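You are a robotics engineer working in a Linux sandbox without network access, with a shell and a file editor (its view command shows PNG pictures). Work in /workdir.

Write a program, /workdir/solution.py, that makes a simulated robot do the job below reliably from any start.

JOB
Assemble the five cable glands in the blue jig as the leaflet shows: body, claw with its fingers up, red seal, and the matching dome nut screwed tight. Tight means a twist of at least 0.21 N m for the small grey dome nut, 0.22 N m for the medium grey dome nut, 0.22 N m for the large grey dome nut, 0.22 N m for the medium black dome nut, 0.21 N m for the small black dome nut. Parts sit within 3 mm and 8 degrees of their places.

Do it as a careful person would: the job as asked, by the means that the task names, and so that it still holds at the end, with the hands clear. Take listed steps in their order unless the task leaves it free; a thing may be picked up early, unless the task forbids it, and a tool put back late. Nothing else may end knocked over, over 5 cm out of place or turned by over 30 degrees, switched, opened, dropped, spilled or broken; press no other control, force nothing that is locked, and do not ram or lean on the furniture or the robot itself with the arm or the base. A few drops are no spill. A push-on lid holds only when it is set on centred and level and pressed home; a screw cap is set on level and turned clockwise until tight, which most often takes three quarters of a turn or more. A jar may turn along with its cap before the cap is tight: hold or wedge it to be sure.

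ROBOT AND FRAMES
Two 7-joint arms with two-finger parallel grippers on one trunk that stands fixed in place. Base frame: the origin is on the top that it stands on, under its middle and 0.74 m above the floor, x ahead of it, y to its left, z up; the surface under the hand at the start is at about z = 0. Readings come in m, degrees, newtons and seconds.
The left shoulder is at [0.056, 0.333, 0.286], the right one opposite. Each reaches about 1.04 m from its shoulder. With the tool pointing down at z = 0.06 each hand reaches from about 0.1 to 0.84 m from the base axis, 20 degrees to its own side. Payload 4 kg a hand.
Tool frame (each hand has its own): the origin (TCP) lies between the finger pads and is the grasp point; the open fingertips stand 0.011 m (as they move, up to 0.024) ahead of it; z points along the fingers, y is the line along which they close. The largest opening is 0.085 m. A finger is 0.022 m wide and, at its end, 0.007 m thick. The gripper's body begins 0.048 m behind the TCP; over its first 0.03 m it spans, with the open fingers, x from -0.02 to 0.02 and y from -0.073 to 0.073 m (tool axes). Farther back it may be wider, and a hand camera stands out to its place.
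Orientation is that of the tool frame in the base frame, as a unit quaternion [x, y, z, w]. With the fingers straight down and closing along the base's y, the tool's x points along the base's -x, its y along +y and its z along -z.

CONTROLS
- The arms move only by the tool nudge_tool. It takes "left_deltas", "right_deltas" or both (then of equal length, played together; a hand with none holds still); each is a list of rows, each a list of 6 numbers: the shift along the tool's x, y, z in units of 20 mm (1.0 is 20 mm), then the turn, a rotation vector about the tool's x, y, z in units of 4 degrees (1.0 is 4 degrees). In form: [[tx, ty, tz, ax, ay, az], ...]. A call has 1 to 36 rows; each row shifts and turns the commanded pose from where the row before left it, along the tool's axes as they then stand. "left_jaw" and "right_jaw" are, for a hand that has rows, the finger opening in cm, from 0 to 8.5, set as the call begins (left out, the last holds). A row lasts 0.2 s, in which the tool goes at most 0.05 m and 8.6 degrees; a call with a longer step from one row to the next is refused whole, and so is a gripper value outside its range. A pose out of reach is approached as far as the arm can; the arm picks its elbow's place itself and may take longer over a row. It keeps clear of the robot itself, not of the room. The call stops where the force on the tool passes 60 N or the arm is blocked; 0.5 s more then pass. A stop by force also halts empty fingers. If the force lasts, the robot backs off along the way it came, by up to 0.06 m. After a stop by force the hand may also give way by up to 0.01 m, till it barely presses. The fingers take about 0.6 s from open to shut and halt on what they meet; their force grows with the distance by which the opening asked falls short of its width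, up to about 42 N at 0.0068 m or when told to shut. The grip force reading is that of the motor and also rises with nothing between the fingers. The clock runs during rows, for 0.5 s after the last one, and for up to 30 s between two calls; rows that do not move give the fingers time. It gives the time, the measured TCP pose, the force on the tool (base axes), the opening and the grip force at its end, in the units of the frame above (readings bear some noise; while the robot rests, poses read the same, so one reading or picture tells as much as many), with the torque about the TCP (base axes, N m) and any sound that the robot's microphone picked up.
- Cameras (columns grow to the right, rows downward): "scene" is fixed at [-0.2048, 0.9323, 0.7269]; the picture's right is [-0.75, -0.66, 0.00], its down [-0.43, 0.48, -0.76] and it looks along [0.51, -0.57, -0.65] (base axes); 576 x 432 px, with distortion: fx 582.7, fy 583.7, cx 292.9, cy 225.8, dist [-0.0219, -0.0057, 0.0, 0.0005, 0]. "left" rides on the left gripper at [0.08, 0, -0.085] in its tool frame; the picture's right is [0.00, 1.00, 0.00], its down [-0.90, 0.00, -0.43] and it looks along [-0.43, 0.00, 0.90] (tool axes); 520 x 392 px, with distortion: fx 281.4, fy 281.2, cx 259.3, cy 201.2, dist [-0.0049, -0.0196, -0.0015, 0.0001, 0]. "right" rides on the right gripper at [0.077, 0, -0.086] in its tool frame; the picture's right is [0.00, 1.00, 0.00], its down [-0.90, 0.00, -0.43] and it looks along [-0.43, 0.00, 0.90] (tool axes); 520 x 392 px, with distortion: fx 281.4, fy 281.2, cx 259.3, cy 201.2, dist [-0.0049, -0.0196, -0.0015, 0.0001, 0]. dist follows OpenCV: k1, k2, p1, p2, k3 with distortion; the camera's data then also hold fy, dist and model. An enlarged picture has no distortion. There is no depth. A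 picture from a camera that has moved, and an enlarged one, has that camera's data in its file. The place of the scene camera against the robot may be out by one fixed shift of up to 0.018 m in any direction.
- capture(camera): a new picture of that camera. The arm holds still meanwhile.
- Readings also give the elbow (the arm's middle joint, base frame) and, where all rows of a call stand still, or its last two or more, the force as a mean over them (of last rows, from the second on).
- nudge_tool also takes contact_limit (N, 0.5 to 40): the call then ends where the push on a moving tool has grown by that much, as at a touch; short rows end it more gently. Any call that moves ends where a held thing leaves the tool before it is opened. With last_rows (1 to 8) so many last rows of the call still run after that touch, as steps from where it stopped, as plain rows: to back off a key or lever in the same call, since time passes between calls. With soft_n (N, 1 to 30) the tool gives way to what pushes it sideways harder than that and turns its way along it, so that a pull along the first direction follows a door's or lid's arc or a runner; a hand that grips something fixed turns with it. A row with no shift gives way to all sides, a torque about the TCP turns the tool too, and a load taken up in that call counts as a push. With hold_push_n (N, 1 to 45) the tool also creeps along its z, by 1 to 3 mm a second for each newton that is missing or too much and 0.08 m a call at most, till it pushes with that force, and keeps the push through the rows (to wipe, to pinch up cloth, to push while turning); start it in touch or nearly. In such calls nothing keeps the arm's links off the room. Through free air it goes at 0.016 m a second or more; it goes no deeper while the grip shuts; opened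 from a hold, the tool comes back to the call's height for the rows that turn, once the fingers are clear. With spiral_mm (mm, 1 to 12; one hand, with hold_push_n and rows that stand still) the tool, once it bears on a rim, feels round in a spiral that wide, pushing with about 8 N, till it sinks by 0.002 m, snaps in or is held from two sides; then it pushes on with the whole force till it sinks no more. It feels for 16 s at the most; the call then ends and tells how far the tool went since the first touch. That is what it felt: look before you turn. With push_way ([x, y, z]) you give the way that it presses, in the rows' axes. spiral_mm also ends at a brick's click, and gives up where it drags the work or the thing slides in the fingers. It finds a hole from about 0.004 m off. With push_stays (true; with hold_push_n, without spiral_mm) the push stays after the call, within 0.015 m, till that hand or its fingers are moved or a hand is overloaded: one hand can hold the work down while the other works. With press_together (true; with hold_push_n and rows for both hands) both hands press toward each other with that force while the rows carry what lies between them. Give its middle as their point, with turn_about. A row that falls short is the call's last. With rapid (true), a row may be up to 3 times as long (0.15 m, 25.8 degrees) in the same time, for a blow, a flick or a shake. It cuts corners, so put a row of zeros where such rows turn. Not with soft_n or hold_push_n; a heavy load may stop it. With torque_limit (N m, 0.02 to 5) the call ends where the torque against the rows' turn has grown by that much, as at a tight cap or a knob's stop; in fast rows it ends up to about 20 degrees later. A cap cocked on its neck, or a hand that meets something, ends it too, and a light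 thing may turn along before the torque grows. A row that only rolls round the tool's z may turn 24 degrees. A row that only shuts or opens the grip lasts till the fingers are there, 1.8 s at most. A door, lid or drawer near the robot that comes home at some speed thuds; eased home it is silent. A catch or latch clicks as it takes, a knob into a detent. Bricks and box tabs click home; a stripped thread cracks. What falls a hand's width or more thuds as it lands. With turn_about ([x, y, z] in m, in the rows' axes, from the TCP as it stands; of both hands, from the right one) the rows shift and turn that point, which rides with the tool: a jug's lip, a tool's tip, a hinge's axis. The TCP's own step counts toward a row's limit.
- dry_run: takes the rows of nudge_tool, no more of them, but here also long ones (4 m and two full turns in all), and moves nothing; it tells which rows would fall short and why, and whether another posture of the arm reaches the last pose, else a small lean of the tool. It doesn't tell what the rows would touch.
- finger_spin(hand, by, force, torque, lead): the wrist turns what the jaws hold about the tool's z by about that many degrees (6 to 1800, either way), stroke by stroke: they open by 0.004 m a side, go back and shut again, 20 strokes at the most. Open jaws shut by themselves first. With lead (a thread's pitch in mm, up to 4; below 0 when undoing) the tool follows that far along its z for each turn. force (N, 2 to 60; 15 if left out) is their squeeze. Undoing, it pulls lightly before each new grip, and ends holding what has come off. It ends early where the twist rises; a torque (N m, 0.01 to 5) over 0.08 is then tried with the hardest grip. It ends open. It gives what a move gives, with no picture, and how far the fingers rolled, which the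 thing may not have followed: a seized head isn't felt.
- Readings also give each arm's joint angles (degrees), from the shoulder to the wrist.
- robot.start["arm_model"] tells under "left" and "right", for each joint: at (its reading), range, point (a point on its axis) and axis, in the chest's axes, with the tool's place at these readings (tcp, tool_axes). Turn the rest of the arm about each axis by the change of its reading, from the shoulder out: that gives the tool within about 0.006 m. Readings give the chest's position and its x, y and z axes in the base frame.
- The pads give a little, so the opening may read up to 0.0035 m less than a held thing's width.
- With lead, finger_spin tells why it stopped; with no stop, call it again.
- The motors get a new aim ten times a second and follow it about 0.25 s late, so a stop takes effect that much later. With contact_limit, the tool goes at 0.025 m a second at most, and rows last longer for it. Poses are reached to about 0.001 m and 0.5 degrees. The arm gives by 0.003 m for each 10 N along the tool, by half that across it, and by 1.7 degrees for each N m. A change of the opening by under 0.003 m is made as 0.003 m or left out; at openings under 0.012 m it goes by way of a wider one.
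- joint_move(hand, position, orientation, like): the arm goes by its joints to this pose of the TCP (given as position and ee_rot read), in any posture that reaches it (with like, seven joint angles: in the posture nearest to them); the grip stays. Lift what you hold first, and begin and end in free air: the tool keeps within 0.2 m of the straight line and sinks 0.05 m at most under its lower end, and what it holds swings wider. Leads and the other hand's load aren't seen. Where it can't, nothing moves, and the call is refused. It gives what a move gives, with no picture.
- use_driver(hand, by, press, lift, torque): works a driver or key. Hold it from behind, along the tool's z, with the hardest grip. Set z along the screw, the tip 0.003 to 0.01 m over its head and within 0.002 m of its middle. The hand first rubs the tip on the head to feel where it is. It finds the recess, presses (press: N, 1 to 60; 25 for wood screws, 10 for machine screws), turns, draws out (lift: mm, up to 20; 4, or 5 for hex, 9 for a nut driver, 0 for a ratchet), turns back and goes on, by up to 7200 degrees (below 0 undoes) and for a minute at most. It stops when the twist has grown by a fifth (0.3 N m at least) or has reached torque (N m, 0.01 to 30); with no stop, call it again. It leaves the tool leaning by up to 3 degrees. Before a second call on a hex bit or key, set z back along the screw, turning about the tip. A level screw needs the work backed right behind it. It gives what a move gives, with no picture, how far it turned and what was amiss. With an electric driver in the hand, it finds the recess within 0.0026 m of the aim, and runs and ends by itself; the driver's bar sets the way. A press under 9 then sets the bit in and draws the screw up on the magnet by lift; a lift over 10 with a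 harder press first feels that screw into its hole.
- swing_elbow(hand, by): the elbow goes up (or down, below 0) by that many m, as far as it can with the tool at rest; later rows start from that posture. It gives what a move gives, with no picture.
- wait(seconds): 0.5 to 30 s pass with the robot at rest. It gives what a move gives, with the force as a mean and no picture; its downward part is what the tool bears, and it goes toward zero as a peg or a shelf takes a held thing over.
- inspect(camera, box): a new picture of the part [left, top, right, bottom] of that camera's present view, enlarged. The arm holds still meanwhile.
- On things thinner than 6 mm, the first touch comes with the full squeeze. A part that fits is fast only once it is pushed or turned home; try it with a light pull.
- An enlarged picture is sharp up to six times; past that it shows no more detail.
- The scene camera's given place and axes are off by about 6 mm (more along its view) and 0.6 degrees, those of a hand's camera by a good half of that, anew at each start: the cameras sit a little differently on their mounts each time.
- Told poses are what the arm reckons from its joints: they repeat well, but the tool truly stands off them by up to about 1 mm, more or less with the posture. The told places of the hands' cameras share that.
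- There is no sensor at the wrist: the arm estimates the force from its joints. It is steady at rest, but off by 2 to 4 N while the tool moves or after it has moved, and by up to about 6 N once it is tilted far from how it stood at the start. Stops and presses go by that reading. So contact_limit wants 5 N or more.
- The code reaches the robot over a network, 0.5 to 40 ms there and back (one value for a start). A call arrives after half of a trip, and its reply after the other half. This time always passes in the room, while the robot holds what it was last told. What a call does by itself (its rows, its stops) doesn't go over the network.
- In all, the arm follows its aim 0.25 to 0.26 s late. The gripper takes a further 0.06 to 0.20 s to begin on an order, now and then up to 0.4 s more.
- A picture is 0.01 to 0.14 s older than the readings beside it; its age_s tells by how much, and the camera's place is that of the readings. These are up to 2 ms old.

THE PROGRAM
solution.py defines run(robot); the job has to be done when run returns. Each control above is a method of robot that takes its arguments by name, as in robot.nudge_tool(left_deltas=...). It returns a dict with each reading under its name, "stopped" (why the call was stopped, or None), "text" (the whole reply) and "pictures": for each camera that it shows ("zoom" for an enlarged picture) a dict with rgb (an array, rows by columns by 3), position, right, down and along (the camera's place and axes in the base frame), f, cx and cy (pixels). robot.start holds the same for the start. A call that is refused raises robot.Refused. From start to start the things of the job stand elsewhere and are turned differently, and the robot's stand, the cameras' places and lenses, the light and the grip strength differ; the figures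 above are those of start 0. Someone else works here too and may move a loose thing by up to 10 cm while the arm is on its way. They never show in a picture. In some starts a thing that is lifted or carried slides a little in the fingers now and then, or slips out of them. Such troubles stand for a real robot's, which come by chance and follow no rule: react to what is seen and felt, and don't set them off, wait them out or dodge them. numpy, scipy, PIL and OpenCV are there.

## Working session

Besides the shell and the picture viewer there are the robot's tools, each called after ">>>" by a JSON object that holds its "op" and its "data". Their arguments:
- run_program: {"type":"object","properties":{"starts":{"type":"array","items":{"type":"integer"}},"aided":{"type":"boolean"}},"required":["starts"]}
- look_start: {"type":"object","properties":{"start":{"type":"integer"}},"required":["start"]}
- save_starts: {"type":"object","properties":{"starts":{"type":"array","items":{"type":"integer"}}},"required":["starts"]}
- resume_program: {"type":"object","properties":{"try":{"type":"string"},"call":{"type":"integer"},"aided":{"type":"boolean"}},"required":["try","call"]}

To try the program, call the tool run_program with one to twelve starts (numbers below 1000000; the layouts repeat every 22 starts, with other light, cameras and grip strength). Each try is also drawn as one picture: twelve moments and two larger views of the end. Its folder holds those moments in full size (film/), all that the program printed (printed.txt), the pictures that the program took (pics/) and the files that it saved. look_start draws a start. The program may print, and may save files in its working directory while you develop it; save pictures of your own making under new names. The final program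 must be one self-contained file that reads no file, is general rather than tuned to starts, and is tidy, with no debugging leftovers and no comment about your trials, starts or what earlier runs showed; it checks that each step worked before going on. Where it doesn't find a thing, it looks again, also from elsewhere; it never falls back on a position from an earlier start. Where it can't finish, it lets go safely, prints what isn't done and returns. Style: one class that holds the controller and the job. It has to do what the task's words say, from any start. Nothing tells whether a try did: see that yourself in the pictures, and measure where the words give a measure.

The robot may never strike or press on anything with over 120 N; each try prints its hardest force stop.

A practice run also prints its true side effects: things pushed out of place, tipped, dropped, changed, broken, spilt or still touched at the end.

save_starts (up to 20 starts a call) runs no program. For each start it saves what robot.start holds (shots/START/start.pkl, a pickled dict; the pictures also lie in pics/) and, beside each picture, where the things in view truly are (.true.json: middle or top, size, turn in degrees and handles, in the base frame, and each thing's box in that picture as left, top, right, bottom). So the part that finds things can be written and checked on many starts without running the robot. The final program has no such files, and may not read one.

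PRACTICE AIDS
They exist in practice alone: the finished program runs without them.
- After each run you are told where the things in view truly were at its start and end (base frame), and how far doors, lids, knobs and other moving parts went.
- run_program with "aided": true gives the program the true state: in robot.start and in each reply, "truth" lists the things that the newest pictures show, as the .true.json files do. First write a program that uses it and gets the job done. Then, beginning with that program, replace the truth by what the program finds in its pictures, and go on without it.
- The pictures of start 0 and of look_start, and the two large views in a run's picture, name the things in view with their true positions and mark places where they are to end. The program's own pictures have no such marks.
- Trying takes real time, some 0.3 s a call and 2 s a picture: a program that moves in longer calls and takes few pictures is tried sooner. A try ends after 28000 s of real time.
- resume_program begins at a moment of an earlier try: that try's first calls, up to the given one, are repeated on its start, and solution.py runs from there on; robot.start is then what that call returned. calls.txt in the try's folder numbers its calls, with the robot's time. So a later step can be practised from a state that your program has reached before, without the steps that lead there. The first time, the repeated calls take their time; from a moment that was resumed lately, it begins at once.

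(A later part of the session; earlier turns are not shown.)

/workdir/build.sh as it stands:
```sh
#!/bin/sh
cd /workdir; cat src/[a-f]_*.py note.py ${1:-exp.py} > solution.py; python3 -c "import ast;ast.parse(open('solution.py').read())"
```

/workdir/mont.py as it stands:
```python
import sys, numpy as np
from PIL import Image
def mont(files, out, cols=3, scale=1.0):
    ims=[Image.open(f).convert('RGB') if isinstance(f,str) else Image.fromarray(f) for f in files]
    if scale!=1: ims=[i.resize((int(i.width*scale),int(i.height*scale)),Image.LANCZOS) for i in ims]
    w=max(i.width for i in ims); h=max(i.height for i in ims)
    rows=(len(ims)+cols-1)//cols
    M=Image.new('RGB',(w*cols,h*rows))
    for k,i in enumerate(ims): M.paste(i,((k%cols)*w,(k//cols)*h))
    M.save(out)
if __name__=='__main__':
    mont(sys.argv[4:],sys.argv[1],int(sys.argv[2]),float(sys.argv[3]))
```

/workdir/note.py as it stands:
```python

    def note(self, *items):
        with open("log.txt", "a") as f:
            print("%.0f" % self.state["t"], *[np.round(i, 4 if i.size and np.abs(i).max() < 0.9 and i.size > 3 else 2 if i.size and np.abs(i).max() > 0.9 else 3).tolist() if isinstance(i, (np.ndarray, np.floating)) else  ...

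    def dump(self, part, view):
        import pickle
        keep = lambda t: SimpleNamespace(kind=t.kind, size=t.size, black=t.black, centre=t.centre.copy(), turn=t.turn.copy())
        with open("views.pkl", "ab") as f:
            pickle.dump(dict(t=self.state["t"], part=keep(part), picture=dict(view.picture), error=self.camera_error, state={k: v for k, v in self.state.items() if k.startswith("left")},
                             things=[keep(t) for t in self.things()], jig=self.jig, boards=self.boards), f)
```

```bash
cd /workdir && sed -n 1,420p src/f_job.py
```

```text
    # ---- finding the loose parts

    def notice(self, view):
        """Enters the upright loose parts that a picture shows among the known parts, and returns them."""
        found = []
        for part in find_parts(view):
            top = part.centre + HEIGHT[part.kind] * UP
            sight = top + unit(view.eye - top) * np.linspace(0, 0.25, 26)[:, None]
            over_jig = (abs((sight[:4] - self.jig.centre) @ self.jig.turn) < [0.03, 0.2, 1]).all(1).any()
            if over_jig or self.fixture_gap(sight).min() < 0 or self.in_clutter(part):
                continue
            rivals = [other for other in self.parts if overlap(part, other)]
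            if all(part.evidence > other.evidence - 0.03 for other in rivals):
                self.parts = without(self.parts, *rivals) + [part]
                found.append(part)
        return found

    def in_clutter(self, part):
        return any(np.linalg.norm(part.centre[:2] - centre) < radius - 0.02 for centre, radius, _ in self.clutter)

    def lookouts(self, turn=0):
        """Points round the jig whose surroundings together cover the work place; turn varies them."""
        points = []
        for row, ys in zip((0.19, 0, -0.21), ((0.21, -0.02, -0.26), (-0.26, -0.02, 0.21), (0.21, -0.02, -0.26))):
            for y in ys:
                point = self.jig.centre + self.jig.turn @ (np.array([row, y, 0]) + 0.05 * np.sign(turn) * yawed(turn)[0])
                outward = (point - SHOULDER) * [1, 1, 0]
                points.append(point + unit(outward) * max(0.12 - np.linalg.norm(outward), 0))
        return points

    def survey(self, turn=0):
        """Looks over the whole work place for parts, boards and other things; turn varies the points of view."""
        views = []
        for point in self.lookouts(turn):
            if self.face(point, 0.4, yaw=bearing_of(point) + wrap(turn, 180)):
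                self.notice(self.picture(point, 0.19))
                if not turn:
                    views.append(self.picture())
        if views:
            self.boards, self.clutter = find_furniture(views, self.jig, self.parts)
            self.parts = [part for part in self.parts if not self.in_clutter(part)
                          and self.fixture_gap(part.centre[None] + HEIGHT[part.kind] * UP)[0] > 0]
        self.note("survey", " ".join(f"{p.kind}{p.size}{'b' * p.black}({p.centre[0]:.3f},{p.centre[1]:.3f}):{p.score:.2f}" for p in sorted(self.parts, key=lambda p: (p.kind, p.size))))
        self.note("furniture", np.array(self.boards), [(c.round(3), round(r, 3)) for c, r, _ in self.clutter])

    def search_around(self, point):
        for turn in (-50, 50):
            if self.face(point * [1, 1, 0], 0.36, yaw=bearing_of(point) + turn):
                self.notice(self.picture(point * [1, 1, 0], 0.18))

    def locate(self, wanted):
        """An upright loose part like the wanted one, freshly seen from close by, or None."""
        def suits(part):
            return (part.kind, part.size, part.black) == (wanted.kind, wanted.size, wanted.black)

        for turn in (None, 70, 200):
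            if turn:
                self.survey(turn)
            for _ in range(6):
                likely = max(filter(suits, self.parts), key=lambda part: part.score, default=None)
                if likely is None:
                    break
                near = self.face(likely.centre + 0.01 * UP, 0.21, slant=5)
                self.parts, wanted.centre = without(self.parts, likely), likely.centre
                view = self.picture(likely.centre, 0.1) if near else None
                seen = self.notice(view) if near else []
                self.note("look", wanted.kind, wanted.size, likely.centre[:2], " ".join(f"{p.kind}{p.size}{'b' * p.black}:{p.score:.2f}" for p in seen), near and "slant %.0f" % np.degrees(np.arccos(unit(view.eye - likely.centre)[2])))
                part = next(filter(suits, seen), None)
                if part is None:
                    self.search_around(likely.centre)
                elif np.linalg.norm(part.centre - likely.centre) < 0.02 and self.refine(part, view, 0.002) > 0.45:
                    return part
        return None

    def screened(self, view, things):
        """The view, with a test of which points the fingers or the things hide in it."""
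        position, turn = self.pose()
        width = self.state["left_grip_width"]

        def hidden(points):
            local, eye = (points - position) @ turn, (view.eye - position) @ turn
            rays = local[:, None] + (eye - local)[:, None] * np.linspace(0.01, 0.8, 40)[:, None]
            gone = ((abs(rays[..., 0]) < 0.012) & (abs(rays[..., 1]) > width / 2 + 0.0005)
                    & (rays[..., 2] < fingertip(width) + 0.001) & (rays[..., 2] > -0.1)).any(1)
            for thing in things:
                if len(points) and np.linalg.norm(points[0] - thing.centre) < 0.1:
                    gone |= covered(shape(thing.kind, thing.size), (points - thing.centre) @ thing.turn,
                                    (view.eye - thing.centre) @ thing.turn)
            return gone

        view.hidden = hidden
        return view

    def view_of(self, thing, others=()):
        """An enlarged picture of a thing that the others may partly hide."""
        view = self.picture(thing.centre + 0.015 * thing.turn[:, 2], 1.35 * (girth(thing) + 0.016))
        return self.screened(view, without(others, thing))

    def refine(self, thing, view, reach):
        """Corrects the place of an upright thing by a picture. Returns how well it shows."""
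        centre, turn, score = fit([view], outline_of(thing), thing.centre, thing.turn, level_freedoms(thing, reach))
        self.note("  refine", thing.kind, "%.2f" % score, (centre - thing.centre)[:2] * 1000)
        if score > 0.45:
            thing.centre, thing.turn = centre, turn
        return score

    def unexplained_view(self, point, half_width):
        """An enlarged picture in which the edges of all that is known to stand about are blanked."""
        view = self.screened(self.picture(point, half_width), self.things())
        height, width = view.rgb.shape[:2]
        known = np.zeros((height, width), np.uint8)
        for thing in self.things():
            points = thing.centre + contour(thing.kind, thing.size, thing.turn.T @ (view.eye - thing.centre))[0] @ thing.turn.T
            radius = round(0.001 * view.focus[0] / np.linalg.norm(view.eye - thing.centre))
            for pixel in np.rint(project(view, points)).clip(-99, 999).astype(int).tolist():
                cv2.circle(known, pixel, radius, 1, -1)
        table = on_plane(view, np.dstack(np.mgrid[:height:4, :width:4][::-1]).reshape(-1, 2), 0.015)
        sights = table[:, None] + unit(view.eye - table)[:, None] * np.linspace(0, 0.25, 8)[:, None]
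        blocked = (self.fixture_gap(sights).min(1) < 0).reshape(-1, len(range(0, width, 4)))
        view.unexplained = np.float32(1) - (known | cv2.resize(blocked.astype(np.uint8), (width, height)))
        view.edges = view.edges * view.unexplained[..., None]
        return view

    def examine(self, part, point):
        """Looks round a point for a part in any attitude, and enters its pose. Returns whether it is there."""
        if not self.face(point * [1, 1, 0], 0.34):
            return False
        wide = self.unexplained_view(point * [1, 1, 0], 0.17)
        poses = []
        for height in (0.014, 0.045):
            poses += distinct(likely_poses(wide, part, point * [1, 1, 0] + height * UP, 256, 0.00125), part, 8)
        poses = sorted((fit_freely([wide], part, *pose, wide.eye) for pose in poses), key=lambda pose: -pose[2])
        self.note("examine", part.kind, part.size, point, [(p[0].round(3).tolist(), round(tilt_of(p[1])), round(p[2], 2)) for p in poses[:3]])
        self.dump(part, wide)
        for _ in range(3):
            if not poses or poses[0][2] < 0.35:
                break
            here = [pose for pose in poses if np.linalg.norm((pose[0] - poses[0][0])[:2]) < 0.04]
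            poses = without(poses, *here)
            if self.pin_down(part, wide, here):
                return True
        return False

    def pin_down(self, part, wide, poses):
        """Settles a part's pose by two close pictures, from poses that a wide one suggests. Returns whether it shows."""
        views = [wide]
        for slant, turn in ((8, 0), (30, 120)):
            point = poses[0][0] + HEIGHT[part.kind] / 2 * poses[0][1][:, 2]
            point = wide.eye + (point - wide.eye) * (wide.eye[2] - np.clip(point[2], 0.008, 0.06)) / (wide.eye - point)[2]
            if not self.face(point, 0.2, yaw=yaw_of(self.aim[1]) + turn if turn else None, slant=slant):
                return False
            view = self.unexplained_view(point, 0.07)
            views.append(view)
            seeds = [(*pose[:2], views[-2].eye) for pose in distinct(poses, part, 3)]
            seeds += [(*pose, view.eye) for pose in distinct(likely_poses(view, part, point, 128, 0.0008), part, 5)]
            poses = sorted((fit_freely(views, part, *seed) for seed in seeds), key=lambda pose: -pose[2])
            self.note("  close", [(p[0].round(3).tolist(), round(tilt_of(p[1])), round(p[2], 2)) for p in distinct(poses, part, 3)])
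            self.dump(part, view)
        centre, turn, score = max(poses[0], fit_freely(views, part, *flipped(part, *poses[0][:2]), view.eye), key=lambda pose: pose[2])
        if part.kind == "claw":
            rings = (RING[part.size] - 0.0015, HEIGHT["claw"]), (RING[part.size], HEIGHT["claw"] - 0.003)
            centre, turn = max((centre, turn), flipped(part, centre, turn),
                               key=lambda pose: sum(finger_gaps(view, part.size, *pose, rings) for view in views))
        self.note("  pinned", centre, "tilt %.0f" % tilt_of(turn), "%.2f" % score, "low %.1f" % (1000 * (centre + skin(part.kind, part.size) @ turn.T)[:, 2].min()))
        if score > 0.45:
            part.centre, part.turn, part.score, part.evidence = centre, turn, score, 0.0
        return score > 0.45

    # ---- planning grasps

    def strain(self, poses, opening, skip=(), rises=(0, 0.02, HOVER)):
        """How awkward each tool pose is, with the way down to it; infinite where the hand can't go."""
        positions, turns = stacked(poses)
        cost = joints_for(positions, turns)[1]
        hull = hand_hull(opening)
        for rise in rises:
            free = np.isfinite(cost)
            if free.any():
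                gap = self.clearance(positions[free] + rise * UP, turns[free], hull, skip)
                cost[free] += np.where(gap > 0.0015, np.maximum(1 - gap / 0.008, 0) ** 2 * 2, np.inf)
        return cost + abs(joints_for(positions, turns)[0][:, 6]) / 300

    def plan_seat(self, part, grasp, pocket):
        """Cost and rotation of the best way to put a part, held in a grasp, in its place in a pocket."""
        turns = [pocket.turn @ yawed(angle) for angle in range(0, 360, 60 if part.kind == "body" else 15)]
        foot = pocket.centre + (SEAT[part.kind] + DROP[part.kind]) * UP
        cost = self.strain([tool_pose(grasp, foot, turn) for turn in turns], grip_width(part) + 0.01, [part] + pocket.stack)
        return cost.min(), turns[int(cost.argmin())]

    def plan_grasp(self, part, pocket=None):
        """The best way to take an upright part, and whether that also serves to fit it in the pocket; or None."""
        flat = np.degrees(np.arctan2(part.turn[1, 0], part.turn[0, 0])) + 90
        yaws = flat + np.arange(0, 360, 60 if part.kind == "nut" else 10)
        width, options = grip_width(part), []
        for lean in (0, 12, -12, 20, -20, 30, -30, 38, -38, 45, -45):
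            if options and min(option.cost for option in options) < (lean / 20) ** 2:
                break
            grasps = [grasp_of(part, yaw, lean) for yaw in yaws]
            poses = [tool_pose(grasp, part.centre, part.turn) for grasp in grasps]
            for gap, penalty in ((0.014, 0), (0.01, 0.4), (0.006, 1.5)):
                cost = self.strain(poses, width + gap, [part]) + penalty + (lean / 20) ** 2
                for i in np.argsort(cost)[:3]:
                    if np.isfinite(cost[i]):
                        onward = self.plan_seat(part, grasps[i], pocket)[0] if pocket and abs(lean) <= 20 else np.inf
                        options.append(SimpleNamespace(cost=cost[i] + min(onward, 8), grasp=grasps[i], width=width,
                                                       opening=width + gap, direct=onward < 8))
        best = min(options, key=lambda option: option.cost, default=None)
        self.note("  plan", best and ("%.2f" % best.cost, round(best.opening - width, 3), best.direct, round(upright_lean(best.grasp))))
        return best

    def plan_rescue(self, part):
        """The best way to take a part in any attitude so that it can be turned toward upright, or None."""
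        axis = part.turn[:, 2]
        yaws = np.degrees(np.arctan2(axis[1], axis[0])) + np.array([0, 180])
        if abs(axis[2]) > 0.85:
            flat = np.degrees(np.arctan2(part.turn[1, 0], part.turn[0, 0])) + 90
            yaws = flat + np.arange(0, 360, 60 if part.kind in HEXAGONAL else 20)
        options = []
        for height, depth in product((0.0135, 0.005, 0.024), (0.006, 0.003, 0.001)):
            for yaw, lean in product(yaws, range(-60, 61, 10) if height < HEIGHT[part.kind] - 0.002 else ()):
                grasp, width = loose_grasp(part, yaw, lean, height, depth)
                pose = tool_pose(grasp, part.centre, part.turn)
                remaining = abs(upright_lean(grasp)) - 90 * (axis[2] < -0.7)
                cost = (max(remaining - 60, 0) / 5 + (lean / 40) ** 2 + 5 * abs(grasp[1][1, 2])
                        + 400 * (0.006 - depth) + (height != 0.0135))
                if width > 0.008 and (pose[0] + hand_hull(width)[:, :3] @ pose[1].T)[:, 2].min() > 0.0015:
                    options.append(SimpleNamespace(cost=cost, grasp=grasp, width=width, pose=pose))
        best = None
        for gap, penalty in ((0.014, 0), (0.007, 1.5)) if options else ():
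            opening = 2 * girth(part) * (1.155 if part.kind in HEXAGONAL and abs(axis[2]) <= 0.85 else 1) + gap
            cost = self.strain([option.pose for option in options], opening) + [option.cost + penalty for option in options]
            if cost.min() < (best.cost if best else np.inf):
                option = options[int(cost.argmin())]
                best = SimpleNamespace(cost=cost.min(), grasp=option.grasp, width=option.width, opening=opening)
        self.note("  rescue", best and ("%.2f" % best.cost, round(best.width, 4), round(best.opening, 3), round(upright_lean(best.grasp)), best.grasp[0].round(3).tolist()))
        return best

    def plan_rest(self, part):
        """Tool pose that puts the held part on a free spot of the table: upright if it can be, else on its side."""
        xs, ys = np.meshgrid(np.arange(-0.22, 0.2, 0.03), np.arange(-0.3, 0.25, 0.03))
        spots = self.jig.centre + np.c_[xs.ravel(), ys.ravel(), 0 * xs.ravel()] @ self.jig.turn.T
        room = self.clearance(spots + 0.004 * UP, np.tile(np.eye(3), (len(spots), 1, 1)), np.zeros((1, 4)), table=False)
        reach = np.linalg.norm((spots - SHOULDER)[:, :2], axis=1)
        effort = 3 * np.linalg.norm(spots - self.aim[0], axis=1) + 60 * np.maximum(0.06 - room, 0) + 20 * np.maximum(0.28 - reach, 0)
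        choice = [i for i in np.argsort(effort)[:40] if room[i] > girth(part) + 0.008]
        points = part.grasp[0] + skin(part.kind, part.size) @ part.grasp[1].T
        middle = part.grasp[0] + HEIGHT[part.kind] / 2 * part.grasp[1][:, 2]
        for tilt in (0, 8, -8, 15, -15, 90, -90, 78, -78, 102, -102, 180, 165, -165):
            lean = wrap(upright_lean(part.grasp) + tilt)
            if abs(lean) > 75 or not choice:
                continue
            down = -facing(0, lean)[2]
            height = max((points @ down).max(), (hand_hull(part.width)[:, :3] @ down).max() + 0.002)
            turns = [facing(yaw, lean) for yaw in range(0, 360, 20)]
            poses = [(spots[i] - turn @ middle * [1, 1, 0] + height * UP, turn) for i in choice for turn in turns]
            cost = self.strain(poses, part.width + 0.01) + np.repeat(effort[choice], len(turns))
            if np.isfinite(cost.min()):
                self.note("  set down", poses[int(cost.argmin())][0], "tilt", tilt, "lean %.0f" % lean, "%.1f" % cost.min())
                return poses[int(cost.argmin())]
        return None

    # ---- picking and placing

    def lower(self, position, slow):
        """Goes down to a position, the last stretch slowly and watching for a touch. Returns the height left."""
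        if self.aim[0][2] > position[2] + slow + 0.002:
            if self.move(position + slow * UP):
                return self.aim[0][2] - position[2]
        self.move(position, step=0.004, contact_limit=TOUCH)
        self.note("  lower", "left %.1f" % ((self.pose()[0][2] - position[2]) * 1000), (self.pose()[0] - position)[:2] * 1000, self.state["left_contact_force"], self.state["stopped"])
        return self.pose()[0][2] - position[2] if self.state["stopped"] else 0.0

    def rise(self, height=HOVER):
        return self.move(self.aim[0] + height * UP, step=0.02)

    def pick(self, part, plan):
        """Grips a part if it is still where it was seen. Returns whether it is held."""
        position, turn = tool_pose(plan.grasp, part.centre, part.turn)
        if self.fly(position + HOVER * UP, turn):
            return False
        self.grip(plan.opening)
        if any(part is other for other in self.parts):
            view = self.view_of(part, self.things())
            centre, _, score = fit([view], outline_of(part), part.centre, part.turn, level_freedoms(part, 0.005))
            self.note("  hover", "%.2f" % score, (centre - part.centre) @ turn[:, :2] * 1000)
            if score < 0.4 or np.linalg.norm(centre - part.centre) > 0.0022 + 0.003 * np.hypot(*turn[:2, 2]):
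                self.mislay(part)
                return False
        if self.lower(position, HOVER) < 0.002 and self.take_hold(part, plan.width):
            return True
        self.grip(plan.opening)
        self.rise()
        self.mislay(part)
        return False

    def take_hold(self, part, width):
        """Shuts the fingers on a part and notes how it shows between them. Returns whether it is held."""
        self.grip(width - SQUEEZE[part.kind])
        position, turn = self.pose()
        askew = np.cross(part.turn[:, 2], turn[:, 1]) * -(part.turn[:, 2] @ turn[:, 1])
        middle = middle_of(part) - turn[:, 1] * ((middle_of(part) - position) @ turn[:, 1])
        part.turn = spin(askew) @ part.turn
        part.centre = middle - HEIGHT[part.kind] / 2 * part.turn[:, 2]
        view = self.view_of(part, self.things())
        freedoms = level_freedoms(part, 0.003, 6 if tilt_of(part.turn) < 5 else 30)
        centre, rotation, score = fit([view], outline_of(part), part.centre, part.turn, freedoms)
        self.note("  grip", "%.1f" % ((self.state["left_grip_width"] - width) * 1000), self.state["left_gripper_force"], "%.2f" % score, (centre - part.centre) @ turn[:, :2] * 1000)
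        loose = any(part is stray for stray in self.strays)
        if not -0.0035 < self.state["left_grip_width"] - width < (0.01 if loose else 0.0025) or score < (0.15 if loose else 0.3):
            return False
        part.trace = traced(view, outline_of(part, 0.0005), centre, rotation)
        part.look = turn.T @ (centre - position), turn.T @ rotation
        part.grasp = part.look[0] + turn.T @ (part.centre - centre) * [1, 0, 1], part.look[1]
        part.width, part.slid = max(width, self.state["left_grip_width"]), 0.0
        self.parts, self.held = without(self.parts, part), part
        return True

    def track(self, others=()):
        """Looks how far the held part has slid in the fingers and allows for that. Returns None where it is gone."""
        part = self.held
        position, turn = self.pose()
        part.centre, part.turn = position + turn @ part.look[0], turn @ part.look[1]
        if self.state["left_grip_width"] < self.opening + 0.0008:
            return None
        view = self.view_of(part, others)
        pitch = swing(turn[:, 1], 25, position + turn[:, 2] * (fingertip(part.width) - 0.004) - part.centre)
        across, along = shift(turn[:, 0], 0.006), shift(turn[:, 2], 0.007)
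        nearby = np.array([across, along, pitch] + [swing(part.turn[:, 2], 20)] * (part.kind == "body")) * 0.08
        best = fit([view], lambda eye: part.trace, part.centre, part.turn, nearby)
        for sweep in ([along], [along, pitch], [across, along, pitch]):
            if best[2] < 0.7:
                centre, rotation, _ = fit([view], lambda eye: part.trace, part.centre, part.turn, sweep)
                other = fit([view], lambda eye: part.trace, centre, rotation, nearby)
                best = other if other[2] > best[2] + 0.05 else best
        centre, rotation, score = best
        slide = np.linalg.norm(centre - part.centre + skin(part.kind, part.size) @ (rotation - part.turn).T, axis=1).max()
        self.note("  track", "%.2f" % score, "%.1f" % (slide * 1000), *([(centre - part.centre) @ turn * 1000, Rotation.from_matrix(rotation @ part.turn.T).as_rotvec(degrees=True) @ turn, "w %.1f" % ((self.state["left_grip_width"] - part.width) * 1000)] if slide > 0.001 or score < 0.5 else []))
        if score < 0.4:
            slide = 0.005
        elif slide < 0.001:
            slide = 0.0
        else:
            look = turn.T @ (centre - position), turn.T @ rotation
            part.grasp, part.look = (part.grasp[0] + look[0] - part.look[0], look[1]), look
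        part.centre, part.turn, part.slid = position + turn @ part.grasp[0], turn @ part.grasp[1], part.slid + slide
        return slide

    def carry_height(self):
        tops = [part.centre[2] + HEIGHT[part.kind] for pocket in self.pockets for part in pocket.stack]
        return max([HEIGHT["body"]] + tops) + 0.012

    def carry(self, position, turn):
        """Takes the held part to a pose, low over the other things. Returns why it stopped short, or None."""
        hull = self.hull()
        lowest = (self.aim[0] + hull[:, :3] @ self.aim[1].T)[:, 2].min()
        start = self.aim[0] + max(self.carry_height() - lowest, 0) * UP
        for extra, pace in product((0, 0.04, 0.1, 0.2), (1, 0.3, 3)):
            lifted = start + extra * UP, self.aim[1]
            way = arc(lifted, (position + extra * UP, turn), pace) or [lifted]
            gaps = self.clearance(*stacked(way), hull)
            if np.isfinite(joints_for(*stacked(way))[1]).all() and gaps.min() > min(0.008, gaps[0] - 0.001, gaps[-1] - 0.001):
                self.note("  carry", extra, pace, len(way), "gap %.3f" % gaps.min())
                return self.follow(between(self.aim, lifted, 0.02) + way + between(way[-1], (position, turn)))
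        self.note("  carry by joints")
        return self.move(start + 0.06 * UP, step=0.02) or self.fly(position + 0.06 * UP, turn) or self.move(position)

    def release(self):
        part, self.held = self.held, None
        self.grip(part.width + 0.01)
        self.rise()

    def mislay(self, part):
        """Notes that a part is somewhere near its last place, in an unknown attitude."""
        self.note("  MISLAID", part.kind, part.size, part.centre, self.state["stopped"])
        self.held, self.parts, self.strays = None, without(self.parts, part), without(self.strays, part) + [part]

    def set_down(self):
        """Puts the held part on a free spot of the table."""
        part = self.held
        for _ in range(5):
            position, turn = self.plan_rest(part) or (self.aim[0] * [1, 1, 0], self.aim[1])
            trouble = self.carry(position + self.carry_height() * UP, turn)
            slide = self.track()
            if slide is None:
                return self.mislay(part)
            if not trouble and slide < 0.002:
                break
        left = self.lower(position * [1, 1, 0] + (position[2] - 0.0005) * UP, self.carry_height())
        slide = self.track()
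        self.release()
        if slide is None or slide > 0.003 or left > 0.004 or tilt_of(part.turn) > 5 or any(part is stray for stray in self.strays):
            return self.mislay(part)
        part.centre, part.turn = part.centre * [1, 1, 0], yawed(np.degrees(np.arctan2(part.turn[1, 0], part.turn[0, 0])))
        self.parts.append(part)

    def aside(self, position, turn, support):
        """A place near a tool pose from which the camera looks as straight down on the support as it can."""
        offset = (position + turn @ self.mount.eye - support.centre) * [1, 1, 0]
        places = position - offset * np.linspace(0.8, 0, 7)[:, None]
        far_edge = support.centre * [1, 1, 0] + 0.03 * UP + (girth(support) + 0.008) * unit(offset)
        cut_off = project(self.mount, (far_edge - places) @ turn)[:, 1] < 5
        cost = self.strain([(place, turn) for place in places], self.held.width, rises=(0,))
        return places[int(np.argmin(np.minimum(cost, 99) - np.arange(7)[::-1] / 2 + 20 * cut_off))]

    def insert(self, pocket):
        """Puts the held part in its place in the pocket and lets go, or else sets it down."""
        part = self.held
        support = {"body": pocket, "seal": pocket.stack and pocket.stack[-1]}.get(part.kind) or pocket.stack[0]
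        for _ in range(4):
            strain, rotation = self.plan_seat(part, part.grasp, pocket)
            if not np.isfinite(strain) or part.slid > 0.0025:
                break
            position, turn = tool_pose(part.grasp, support.centre * [1, 1, 0] + self.carry_height() * UP, rotation)
            trouble = self.carry(self.aside(position, turn, support), turn)
            slide = self.track()
            if slide is None:
                return self.mislay(part)
            if trouble or slide:
                continue
            self.note("  aside", "%.0f" % np.degrees(np.arccos(unit(self.aim[0] + turn @ self.mount.eye - support.centre - 0.03 * UP)[2])))
```

```bash
cd /workdir && sed -n '421,$p' src/f_job.py
```

```text
            if self.refine(support, self.view_of(support, [pocket, part] + pocket.stack), 0.002) < 0.45 and not pocket.in_doubt:
                pocket.in_doubt = True
                break
            foot = support.centre * [1, 1, 0] + (SEAT[part.kind] + DROP[part.kind]) * UP
            position, turn = tool_pose(part.grasp, foot, rotation)
            self.move(position + (self.carry_height() - foot[2]) * UP, turn)
            self.lower(position, MOUTH[part.kind] - foot[2] + (0.015 if part.kind in HEXAGONAL else 0.005))
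            slide = self.track([pocket] + pocket.stack)
            if slide is None or part.centre[2] < MOUTH[part.kind] - 0.001 and (tilt_of(part.turn) < 8 or part.kind == "nut"):
                self.release()
                part.centre, part.turn = foot - DROP[part.kind] * UP, rotation
                return pocket.stack.append(part) if self.seated(part, pocket) else self.mislay(part)
            pocket.in_doubt = True
        return self.set_down()

    def seated(self, part, pocket):
        """Whether a slanting picture shows a part level in its place."""
        view = self.view_of(part, [pocket] + pocket.stack)
        centre, _, level = fit([view], outline_of(part), part.centre, part.turn, level_freedoms(part, 0.003))
        _, turn, leaning = fit([view], outline_of(part), part.centre, part.turn,
                               level_freedoms(part, 0.004)[:2] + [swing((1, 0, 0), 10), swing((0, 1, 0), 10)])
        self.note("  seated", part.kind, part.size, "%.2f" % level, (centre - part.centre) @ self.aim[1][:, :2] * 1000, "tilt %.1f" % tilt_of(turn), "%.2f" % leaning)
        return level > 0.45 and np.linalg.norm(centre - part.centre) < 0.0023 and (tilt_of(turn) < 6 or leaning < level + 0.02)

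    # ---- screwing

    def plan_stroke(self, pocket, nut):
        """Lean, starting yaw and sweep of the best clockwise stroke on the nut's flats, or None."""
        flat = np.degrees(np.arctan2(nut.turn[1, 0], nut.turn[0, 0])) + 90
        yaws = flat - np.arange(0, 360, 10)
        options = []
        for lean in (0, 12, -12, 18, -18, 24, -24):
            poses = [tool_pose(grasp_of(nut, yaw, lean), nut.centre * [1, 1, 0] + (SEAT["nut"] - 0.006) * UP, nut.turn)
                     for yaw in yaws]
            cost = self.strain(poses, grip_width(nut) * 1.155 + 0.008, pocket.stack, rises=(0,))
            for first, sweep in product(range(0, 36, 6), (60, 120, 180)):
                worst = np.roll(cost, -first)[:sweep // 10 + 1].max()
                options.append((worst + 300 / sweep + (lean / 15) ** 2, lean, yaws[first], sweep))
        best = min(options)
        self.note("  stroke", best)
        return best[1:] if np.isfinite(best[0]) else None

    def tighten(self, pocket):
        """Screws the nut down, stroke by stroke, until two strokes in a row end at the twist. Returns whether so."""
        nut = pocket.stack[-1]
        plan = self.plan_stroke(pocket, nut)
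        if not plan:
            return False
        lean, first, sweep = plan
        clear = grip_width(nut) * 1.155 + 0.008
        grasp, turned, stops = grasp_of(nut, 0, lean), 0.0, 0
        grasp = grasp[0], facing(0, lean).T

        def pose_at(yaw):
            foot = nut.centre * [1, 1, 0] + (SEAT["nut"] - PITCH * min(turned, TRAVEL) / 360) * UP
            return tool_pose(grasp, foot, yawed(yaw))

        def swept(start, end, step):
            count = int(abs(end - start) / (step if lean == 0 else min(step, 8)) + 0.999)
            return [pose_at(yaw) for yaw in np.linspace(start, end, count + 1)]

        position, turn = pose_at(first)
        self.grip(clear)
        self.fly(position + HOVER * UP, turn)
        self.lower(position, 0.025)
        start = first
        while stops < 2 and turned < 2 * TRAVEL:
            self.grip(grip_width(nut) - SQUEEZE["nut"])
            width = self.state["left_grip_width"] - grip_width(nut)
            options = {"hold_push_n": 5} if turned < 180 else {}
            step = 4 if stops else 8 if turned + sweep > TRAVEL - 180 or turned < 180 else 16
            stopped = self.follow(swept(start, first - sweep, step)[1:], torque_limit=TWIST, **options)
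            end = first - sweep / 2 + wrap(yaw_of(self.pose()[1]) - first + sweep / 2)
            turned += start - end
            stops = stops + 1 if stopped else 0
            self.note("  turn", round(turned), "w %.1f" % (width * 1000), "z %.1f" % ((self.pose()[0] - pose_at(end)[0])[2] * 1000), (self.pose()[0] - pose_at(end)[0])[:2] * 1000, self.state["left_contact_force"], self.state["left_ft_torque"][2], stopped and stopped[:40])
            if options:
                self.aim = self.pose()
            self.grip(clear)
            start = end + 60 * ((first + 3 - end) // 60)
            if stops < 2:
                self.follow(swept(end, start, 22))
                self.aim = (self.aim[0] + self.pose()[0]) / 2, self.aim[1]
        self.rise()
        nut.centre[2], nut.turn = SEAT["nut"] - PITCH * TRAVEL / 360, yawed(end - 90)
        return self.seated(nut, pocket) and stops == 2

    # ---- the whole job

    def takes(self, pocket, part):
        """Whether a part is what the pocket needs next."""
        return (pocket.size, KINDS[len(pocket.stack):][:1]) == (part.size, (part.kind,)) and (
            part.kind not in HEXAGONAL or part.black == pocket.black)

    def make_room(self, part):
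        """Moves the nearest other loose part away from one that the fingers can't get at."""
        others = sorted(without(self.parts, part), key=lambda other: np.linalg.norm(other.centre - part.centre))
        for other in others[:2]:
            plan = np.linalg.norm(other.centre - part.centre) < 0.09 and self.plan_grasp(other)
            if plan:
                self.clutter.append((middle_of(part)[:2], 0.02, 0.0))
                return self.pick(other, plan) and self.set_down()
        return None

    def recover(self, part):
        """One step toward having a mislaid part in its place or upright on the table."""
        points = [middle_of(part)] + sorted(self.lookouts(), key=lambda point: np.linalg.norm(point - part.centre))
        if any(self.examine(part, point) for point in points):
            self.parts = [other for other in self.parts if np.linalg.norm(middle_of(other) - middle_of(part)) > 0.008]
            seats = [(pocket.centre + SEAT[part.kind] * UP, pocket.stack) for pocket in self.pockets if self.takes(pocket, part)]
            for foot, group in seats + [(part.centre * [1, 1, 0], self.parts)]:
                if tilt_of(part.turn) < 6 and np.linalg.norm(part.centre - foot) < 0.0025:
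                    part.centre[2], part.turn = foot[2], yawed(np.degrees(np.arctan2(part.turn[1, 0], part.turn[0, 0])))
                    group.append(part)
                    self.note("RECOVERED", part.kind, part.size, part.centre)
                    break
            else:
                plan = self.plan_rescue(part)
                if not plan:
                    self.make_room(part)
                elif self.pick(part, plan):
                    self.set_down()
                return
        self.strays = without(self.strays, part)

    def advance(self, pocket):
        """One try at the next step for a pocket."""
        if pocket.in_doubt and pocket.stack:
            part = pocket.stack[-1]
            if self.face(middle_of(part), 0.16, slant=30) and not self.seated(part, pocket):
                self.mislay(pocket.stack.pop())
            pocket.in_doubt = False
        elif len(pocket.stack) == len(KINDS):
            pocket.tight = self.tighten(pocket)
            self.note("TIGHT", pocket.size, pocket.black, pocket.tight)
        else:
            kind = KINDS[len(pocket.stack)]
            wanted = SimpleNamespace(kind=kind, size=pocket.size, black=pocket.black and kind in HEXAGONAL,
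                                     centre=pocket.centre, turn=np.eye(3))
            part = self.locate(wanted)
            plan = part and self.plan_grasp(part, pocket)
            if not part:
                pocket.tries += TRIES // 3
                self.mislay(wanted)
            elif not plan:
                self.make_room(part)
            elif self.pick(part, plan):
                self.insert(pocket) if plan.direct else self.set_down()
            self.note("STEP", kind, pocket.size, pocket.black, len(pocket.stack) > KINDS.index(kind))

    def assemble(self):
        self.park_right_arm()
        self.find_jig()
        self.calibrate()
        self.survey()
        self.work()
        self.rise(0.08)

    def work(self):
        rescues = 0
        while True:
            unfinished = [pocket for pocket in self.pockets if not pocket.tight and pocket.tries < TRIES]
            if self.strays and rescues < 8:
                rescues += 1
                self.recover(self.strays[-1])
            elif unfinished:
                rescues, self.strays = 0, []
                pocket = min(unfinished, key=lambda pocket: (len(pocket.stack) % len(KINDS), -pocket.size))
                pocket.tries += 1
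                self.advance(pocket)
            else:
                break
```

```bash
cd /workdir && ./build.sh && wc -l solution.py && cat lg.py pl.py && ls runs | tail -12
```

```text
1586 solution.py
import sys,re
def short(l):
    l=l.replace('np.float64','').replace('np.True_','T').replace('np.False_','F').replace('score ','').replace(', ',',').replace('-0.0,','0,').replace('0.0,','0,')
    l=re.sub(r'stopped in row (\d+) \(left hand\): the (force|torque|twist).*',r'STOP\1',l); l=l.replace(' None','')
    l=re.sub(r'(-?\d+\.\d+)',lambda m:(m.group(1) if abs(float(m.group(1)))<1 and len(m.group(1).split('.')[1])<=2 else '%.1f'%float(m.group(1)) if abs(float(m.group(1)))>=1 else '%.2f'%float(m.group(1))),l) if 'look' not in l and 'LOST' not in l and 'set down' not in l else l
    return l
f=sys.argv[1]; t0=float(sys.argv[2]) if len(sys.argv)>2 else 0; t1=float(sys.argv[3]) if len(sys.argv)>3 else 1e9; skip=sys.argv[4] if len(sys.argv)>4 else '^$'
out=''
for l in open(f'/workdir/runs/{f}/log.txt'):
    l=l.rstrip(); t=float(l.split()[0])
    if not t0<=t<=t1 or re.search(skip,l): continue
    body=short(l.split(None,1)[1].strip())[:200]
    out+=(f'\n{t:.0f} ' if not l.split(' ',1)[1].startswith(' ') else ' | ')+body
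print(out)
import sys,glob
from mont import mont
def pics(run):
    T=[float(l.split()[1]) for l in open(f'/workdir/runs/{run}/calls.txt') if l.split()[-1] in('inspect','capture')]
    F=[f for f in sorted(glob.glob(f'/workdir/runs/{run}/pics/*.png'),key=lambda f:int(f.split('/')[-1].split('_')[0])) if '/000_' not in f]
    return list(zip(T,F))
if __name__=='__main__':
    run=sys.argv[1]; sel=[]
    for r in sys.argv[2].split(','):
        t0,t1=map(float,r.split('-')); sel+=[(t,f) for t,f in pics(run) if t0<=t<=t1]
    print([(t,f.split('/')[-1][:-4]) for t,f in sel])
    mont([f for _,f in sel],'/tmp/m.png',int(sys.argv[3]) if len(sys.argv)>3 else 4,float(sys.argv[4]) if len(sys.argv)>4 else 0.8)
019_start8
020_start0
020_start21
020_start8
021_start10
021_start11
021_start13
021_start15
021_start17
021_start18
021_start20
021_start9
```

>>> {"op": "run_program", "data": {"starts": [9,11,13,15]}}

```text
start 9: the program ran to its end; ended at 1168 s after 783 calls; force stops 0; side effects: none; picture: runs/022_start9/film.png
truly, at the start (base frame, m): small grey gland body middle [0.37, 0.178, 0.015], turned -10.0 degrees; small claw middle [0.264, 0.693, 0.009], turned 143.0 degrees; small seal middle [0.144, 0.57, 0.008], turned 103.0 degrees; medium grey gland body middle [0.434, 0.551, 0.015], turned -133.0 degrees; medium claw middle [0.166, 0.467, 0.009], turned 176.0 degrees; large grey gland body middle [0.388, 0.395, 0.015], turned -65.0 degrees; large claw middle [0.211, 0.639, 0.009], turned -89.0 degrees; large seal middle [0.052, 0.12, 0.008], turned -120.0 degrees; medium black gland body middle [0.32, 0.635, 0.015], turned -108.0 degrees; medium claw middle [0.404, 0.646, 0.009], turned 86.0 degrees; medium seal middle [0.187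, 0.405, 0.008], turned -91.0 degrees; small black gland body middle [0.438, 0.475, 0.015], turned 97.0 degrees; small claw middle [0.218, 0.518, 0.009], turned -73.0 degrees; small seal middle [0.158, 0.308, 0.008], turned -36.0 degrees; small grey dome nut middle [0.485, 0.644, 0.012], turned 179.0 degrees; medium grey dome nut middle [0.356, 0.481, 0.012], turned -12.0 degrees
truly, at the end (base frame, m): small grey gland body middle [0.292, 0.549, 0.021], turned 28.0 degrees; small claw middle [0.292, 0.24, 0.035], turned 51.0 degrees; small seal middle [0.291, 0.549, 0.04], turned 70.0 degrees; medium grey gland body middle [0.292, 0.472, 0.021], turned -151.0 degrees; medium claw middle [0.293, 0.472, 0.035], turned 158.0 degrees; medium seal middle [0.293, 0.472, 0.04], turned 141.0 degrees; large grey gland body middle [0.292, 0.395, 0.021], turned -90.0 degrees; large claw middle [0.292, 0.395, 0.035], turned -135.0 degrees; large seal middle [0.293, 0.394, 0.04], turned -75.0 degrees; medium black gland body middle [0.292, 0.318, 0.021], turned -150.0 degrees; medium seal middle [0.294, 0.319, 0.04], turned -132.0 degrees; small black gland body middle [0.292, 0.241, 0.021], turned 28.0 degrees; small claw middle [0.292, 0.549, 0.035], turned -49.0 degrees; small seal middle [0.292, 0.24, 0.04], turned 156.0 degrees; small grey dome nut middle [0.292, 0.549, 0.04], turned 82.0 degrees; medium grey dome nut middle [0.292, 0.472, 0.04], turned -27.0 degrees

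start 11: the program ran to its end; ended at 1352 s after 862 calls; force stops 0; side effects: none; picture: runs/022_start11/film.png
truly, at the start (base frame, m): small grey gland body middle [0.369, 0.407, 0.015], turned 59.0 degrees; medium grey gland body middle [0.468, 0.555, 0.015], turned -60.0 degrees; medium seal middle [0.432, 0.057, 0.008], turned 147.0 degrees; large grey gland body middle [0.432, 0.253, 0.015], turned -79.0 degrees; large seal middle [0.203, 0.09, 0.008], turned -69.0 degrees; medium black gland body middle [0.08, 0.44, 0.015], turned -129.0 degrees; medium claw middle [0.166, 0.378, 0.009], turned -160.0 degrees; medium seal middle [0.136, 0.111, 0.008], turned 23.0 degrees; small black gland body middle [0.55, 0.029, 0.015], turned 154.0 degrees; small claw middle [0.42, 0.411, 0.009], turned 94.0 degrees; small seal middle [0.199, 0.142, 0.008], turned -96.0 degrees; small grey dome nut middle [0.375, 0.484, 0.012], turned 110.0 degrees; medium grey dome nut middle [0.42, -0.029, 0.012], turned 71.0 degrees; large grey dome nut middle [0.422, 0.13, 0.012], turned -5.0 degrees; medium black dome nut middle [0.436, 0.354, 0.012], turned -83.0 degrees; small black dome nut middle [0.346, 0.33, 0.012], turned 124.0 degrees
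truly, at the end (base frame, m): small grey gland body middle [0.292, 0.449, 0.021], turned 88.0 degrees; small claw middle [0.292, 0.141, 0.035], turned -130.0 degrees; small seal middle [0.069, 0.043, 0.008], turned 12.0 degrees; medium grey gland body middle [0.292, 0.372, 0.021], turned -90.0 degrees; medium claw middle [0.292, 0.217, 0.035], turned -174.0 degrees; medium seal middle [0.294, 0.372, 0.04], turned -164.0 degrees; large grey gland body middle [0.292, 0.295, 0.021], turned -30.0 degrees; large claw middle [0.293, 0.294, 0.035], turned 139.0 degrees; large seal middle [0.293, 0.294, 0.04], turned -25.0 degrees; medium black gland body middle [0.292, 0.218, 0.021], turned -31.0 degrees; medium claw middle [0.293, 0.372, 0.035], turned 54.0 degrees; medium seal middle [0.292, 0.216, 0.04], turned 45.0 degrees; small black gland body middle [0.292, 0.141, 0.021], turned -90.0 degrees; small seal middle [0.291, 0.449, 0.04], turned -40.0 degrees; small grey dome nut middle [0.292, 0.449, 0.04], turned 73.0 degrees; medium grey dome nut middle [0.292, 0.372, 0.04], turned 133.0 degrees

start 13: the program ran to its end; ended at 1525 s after 945 calls; force stops 0; side effects: none; picture: runs/022_start13/film.png
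truly, at the start (base frame, m): small grey gland body middle [0.311, 0.233, 0.015], turned -30.0 degrees; small claw middle [0.208, 0.682, 0.009], turned -83.0 degrees; medium grey gland body middle [0.297, 0.665, 0.015], turned 3.0 degrees; medium claw middle [0.374, 0.686, 0.009], turned -173.0 degrees; medium seal middle [0.09, 0.539, 0.008], turned -37.0 degrees; large grey gland body middle [0.333, 0.433, 0.015], turned -89.0 degrees; large claw middle [0.035, 0.711, 0.009], turned -87.0 degrees; large seal middle [0.184, 0.239, 0.008], turned 33.0 degrees; medium black gland body middle [0.334, 0.529, 0.015], turned -91.0 degrees; medium claw middle [0.12, 0.625, 0.009], turned -71.0 degrees; medium seal middle [0.085, 0.407, 0.008], turned 173.0 degrees; small black gland body middle [0.374, 0.24, 0.015], turned -94.0 degrees; small claw middle [-0.013, 0.44, 0.009], turned 79.0 degrees; small grey dome nut middle [0.341, 0.595, 0.012], turned 101.0 degrees; medium grey dome nut middle [0.397, 0.347, 0.012], turned 127.0 degrees; large grey dome nut middle [0.164, 0.546, 0.012], turned -176.0 degrees
truly, at the end (base frame, m): small grey gland body middle [0.242, 0.599, 0.021], turned 27.0 degrees; small seal middle [0.243, 0.29, 0.04], turned -74.0 degrees; medium grey gland body middle [0.242, 0.522, 0.021], turned -30.0 degrees; medium claw middle [0.243, 0.522, 0.035], turned 179.0 degrees; medium seal middle [0.243, 0.522, 0.04], turned -69.0 degrees; large grey gland body middle [0.242, 0.445, 0.021], turned -90.0 degrees; large seal middle [0.243, 0.444, 0.04], turned 107.0 degrees; medium black gland body middle [0.242, 0.368, 0.021], turned -90.0 degrees; small black gland body middle [0.242, 0.291, 0.021], turned -93.0 degrees; small claw middle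 [0.243, 0.599, 0.035], turned 1.0 degrees; small seal middle [0.243, 0.599, 0.04], turned 166.0 degrees; small grey dome nut middle [0.242, 0.599, 0.04], turned 46.0 degrees; medium grey dome nut middle [0.242, 0.522, 0.04], turned 161.0 degrees; large grey dome nut middle [0.242, 0.445, 0.04], turned -28.0 degrees; medium black dome nut middle [0.242, 0.368, 0.04], turned -60.0 degrees; small black dome nut middle [0.242, 0.291, 0.04], turned -146.0 degrees

start 15: the program ran to its end; ended at 1071 s after 693 calls; force stops 0; side effects: none; picture: runs/022_start15/film.png
truly, at the start (base frame, m): small grey gland body middle [0.507, 0.222, 0.015], turned -109.0 degrees; small claw middle [0.421, 0.696, 0.009], turned 116.0 degrees; small seal middle [0.166, 0.271, 0.008], turned 95.0 degrees; medium grey gland body middle [0.362, 0.727, 0.015], turned 8.0 degrees; medium claw middle [0.322, 0.258, 0.009], turned -67.0 degrees; medium seal middle [0.126, 0.454, 0.008], turned -116.0 degrees; large grey gland body middle [0.178, 0.577, 0.015], turned 6.0 degrees; large claw middle [0.128, 0.657, 0.009], turned -66.0 degrees; large seal middle [0.166, 0.393, 0.008], turned 72.0 degrees; medium black gland body middle [0.182, 0.734, 0.015], turned 66.0 degrees; medium claw middle [0.252, 0.752, 0.009], turned 142.0 degrees; medium seal middle [0.083, 0.582, 0.008], turned -60.0 degrees; small black gland body middle [0.428, 0.198, 0.015], turned -142.0 degrees; small claw middle [0.375, 0.673, 0.009], turned 7.0 degrees; small seal middle [0.188, 0.449, 0.008], turned -79.0 degrees; small grey dome nut middle [0.371, 0.617, 0.012], turned -154.0 degrees
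truly, at the end (base frame, m): small grey gland body middle [0.292, 0.649, 0.021], turned -32.0 degrees; small claw middle [0.292, 0.649, 0.035], turned 119.0 degrees; small seal middle [0.294, 0.341, 0.04], turned 113.0 degrees; medium grey gland body middle [0.292, 0.572, 0.021], turned 30.0 degrees; medium claw middle [0.291, 0.572, 0.035], turned 29.0 degrees; medium seal middle [0.29, 0.573, 0.04], turned -127.0 degrees; large grey gland body middle [0.292, 0.495, 0.021], turned -30.0 degrees; large claw middle [0.292, 0.496, 0.035], turned -108.0 degrees; large seal middle [0.291, 0.496, 0.04], turned 95.0 degrees; medium black gland body middle [0.292, 0.418, 0.021], turned 30.0 degrees; medium seal middle [0.293, 0.419, 0.04], turned -131.0 degrees; small black gland body middle [0.292, 0.341, 0.021], turned -152.0 degrees; small claw middle [0.293, 0.341, 0.035], turned -28.0 degrees; small seal middle [0.292, 0.648, 0.04], turned -81.0 degrees; small grey dome nut middle [0.292, 0.649, 0.04], turned 161.0 degrees; medium grey dome nut middle [0.292, 0.572, 0.04], turned -24.0 degrees
```

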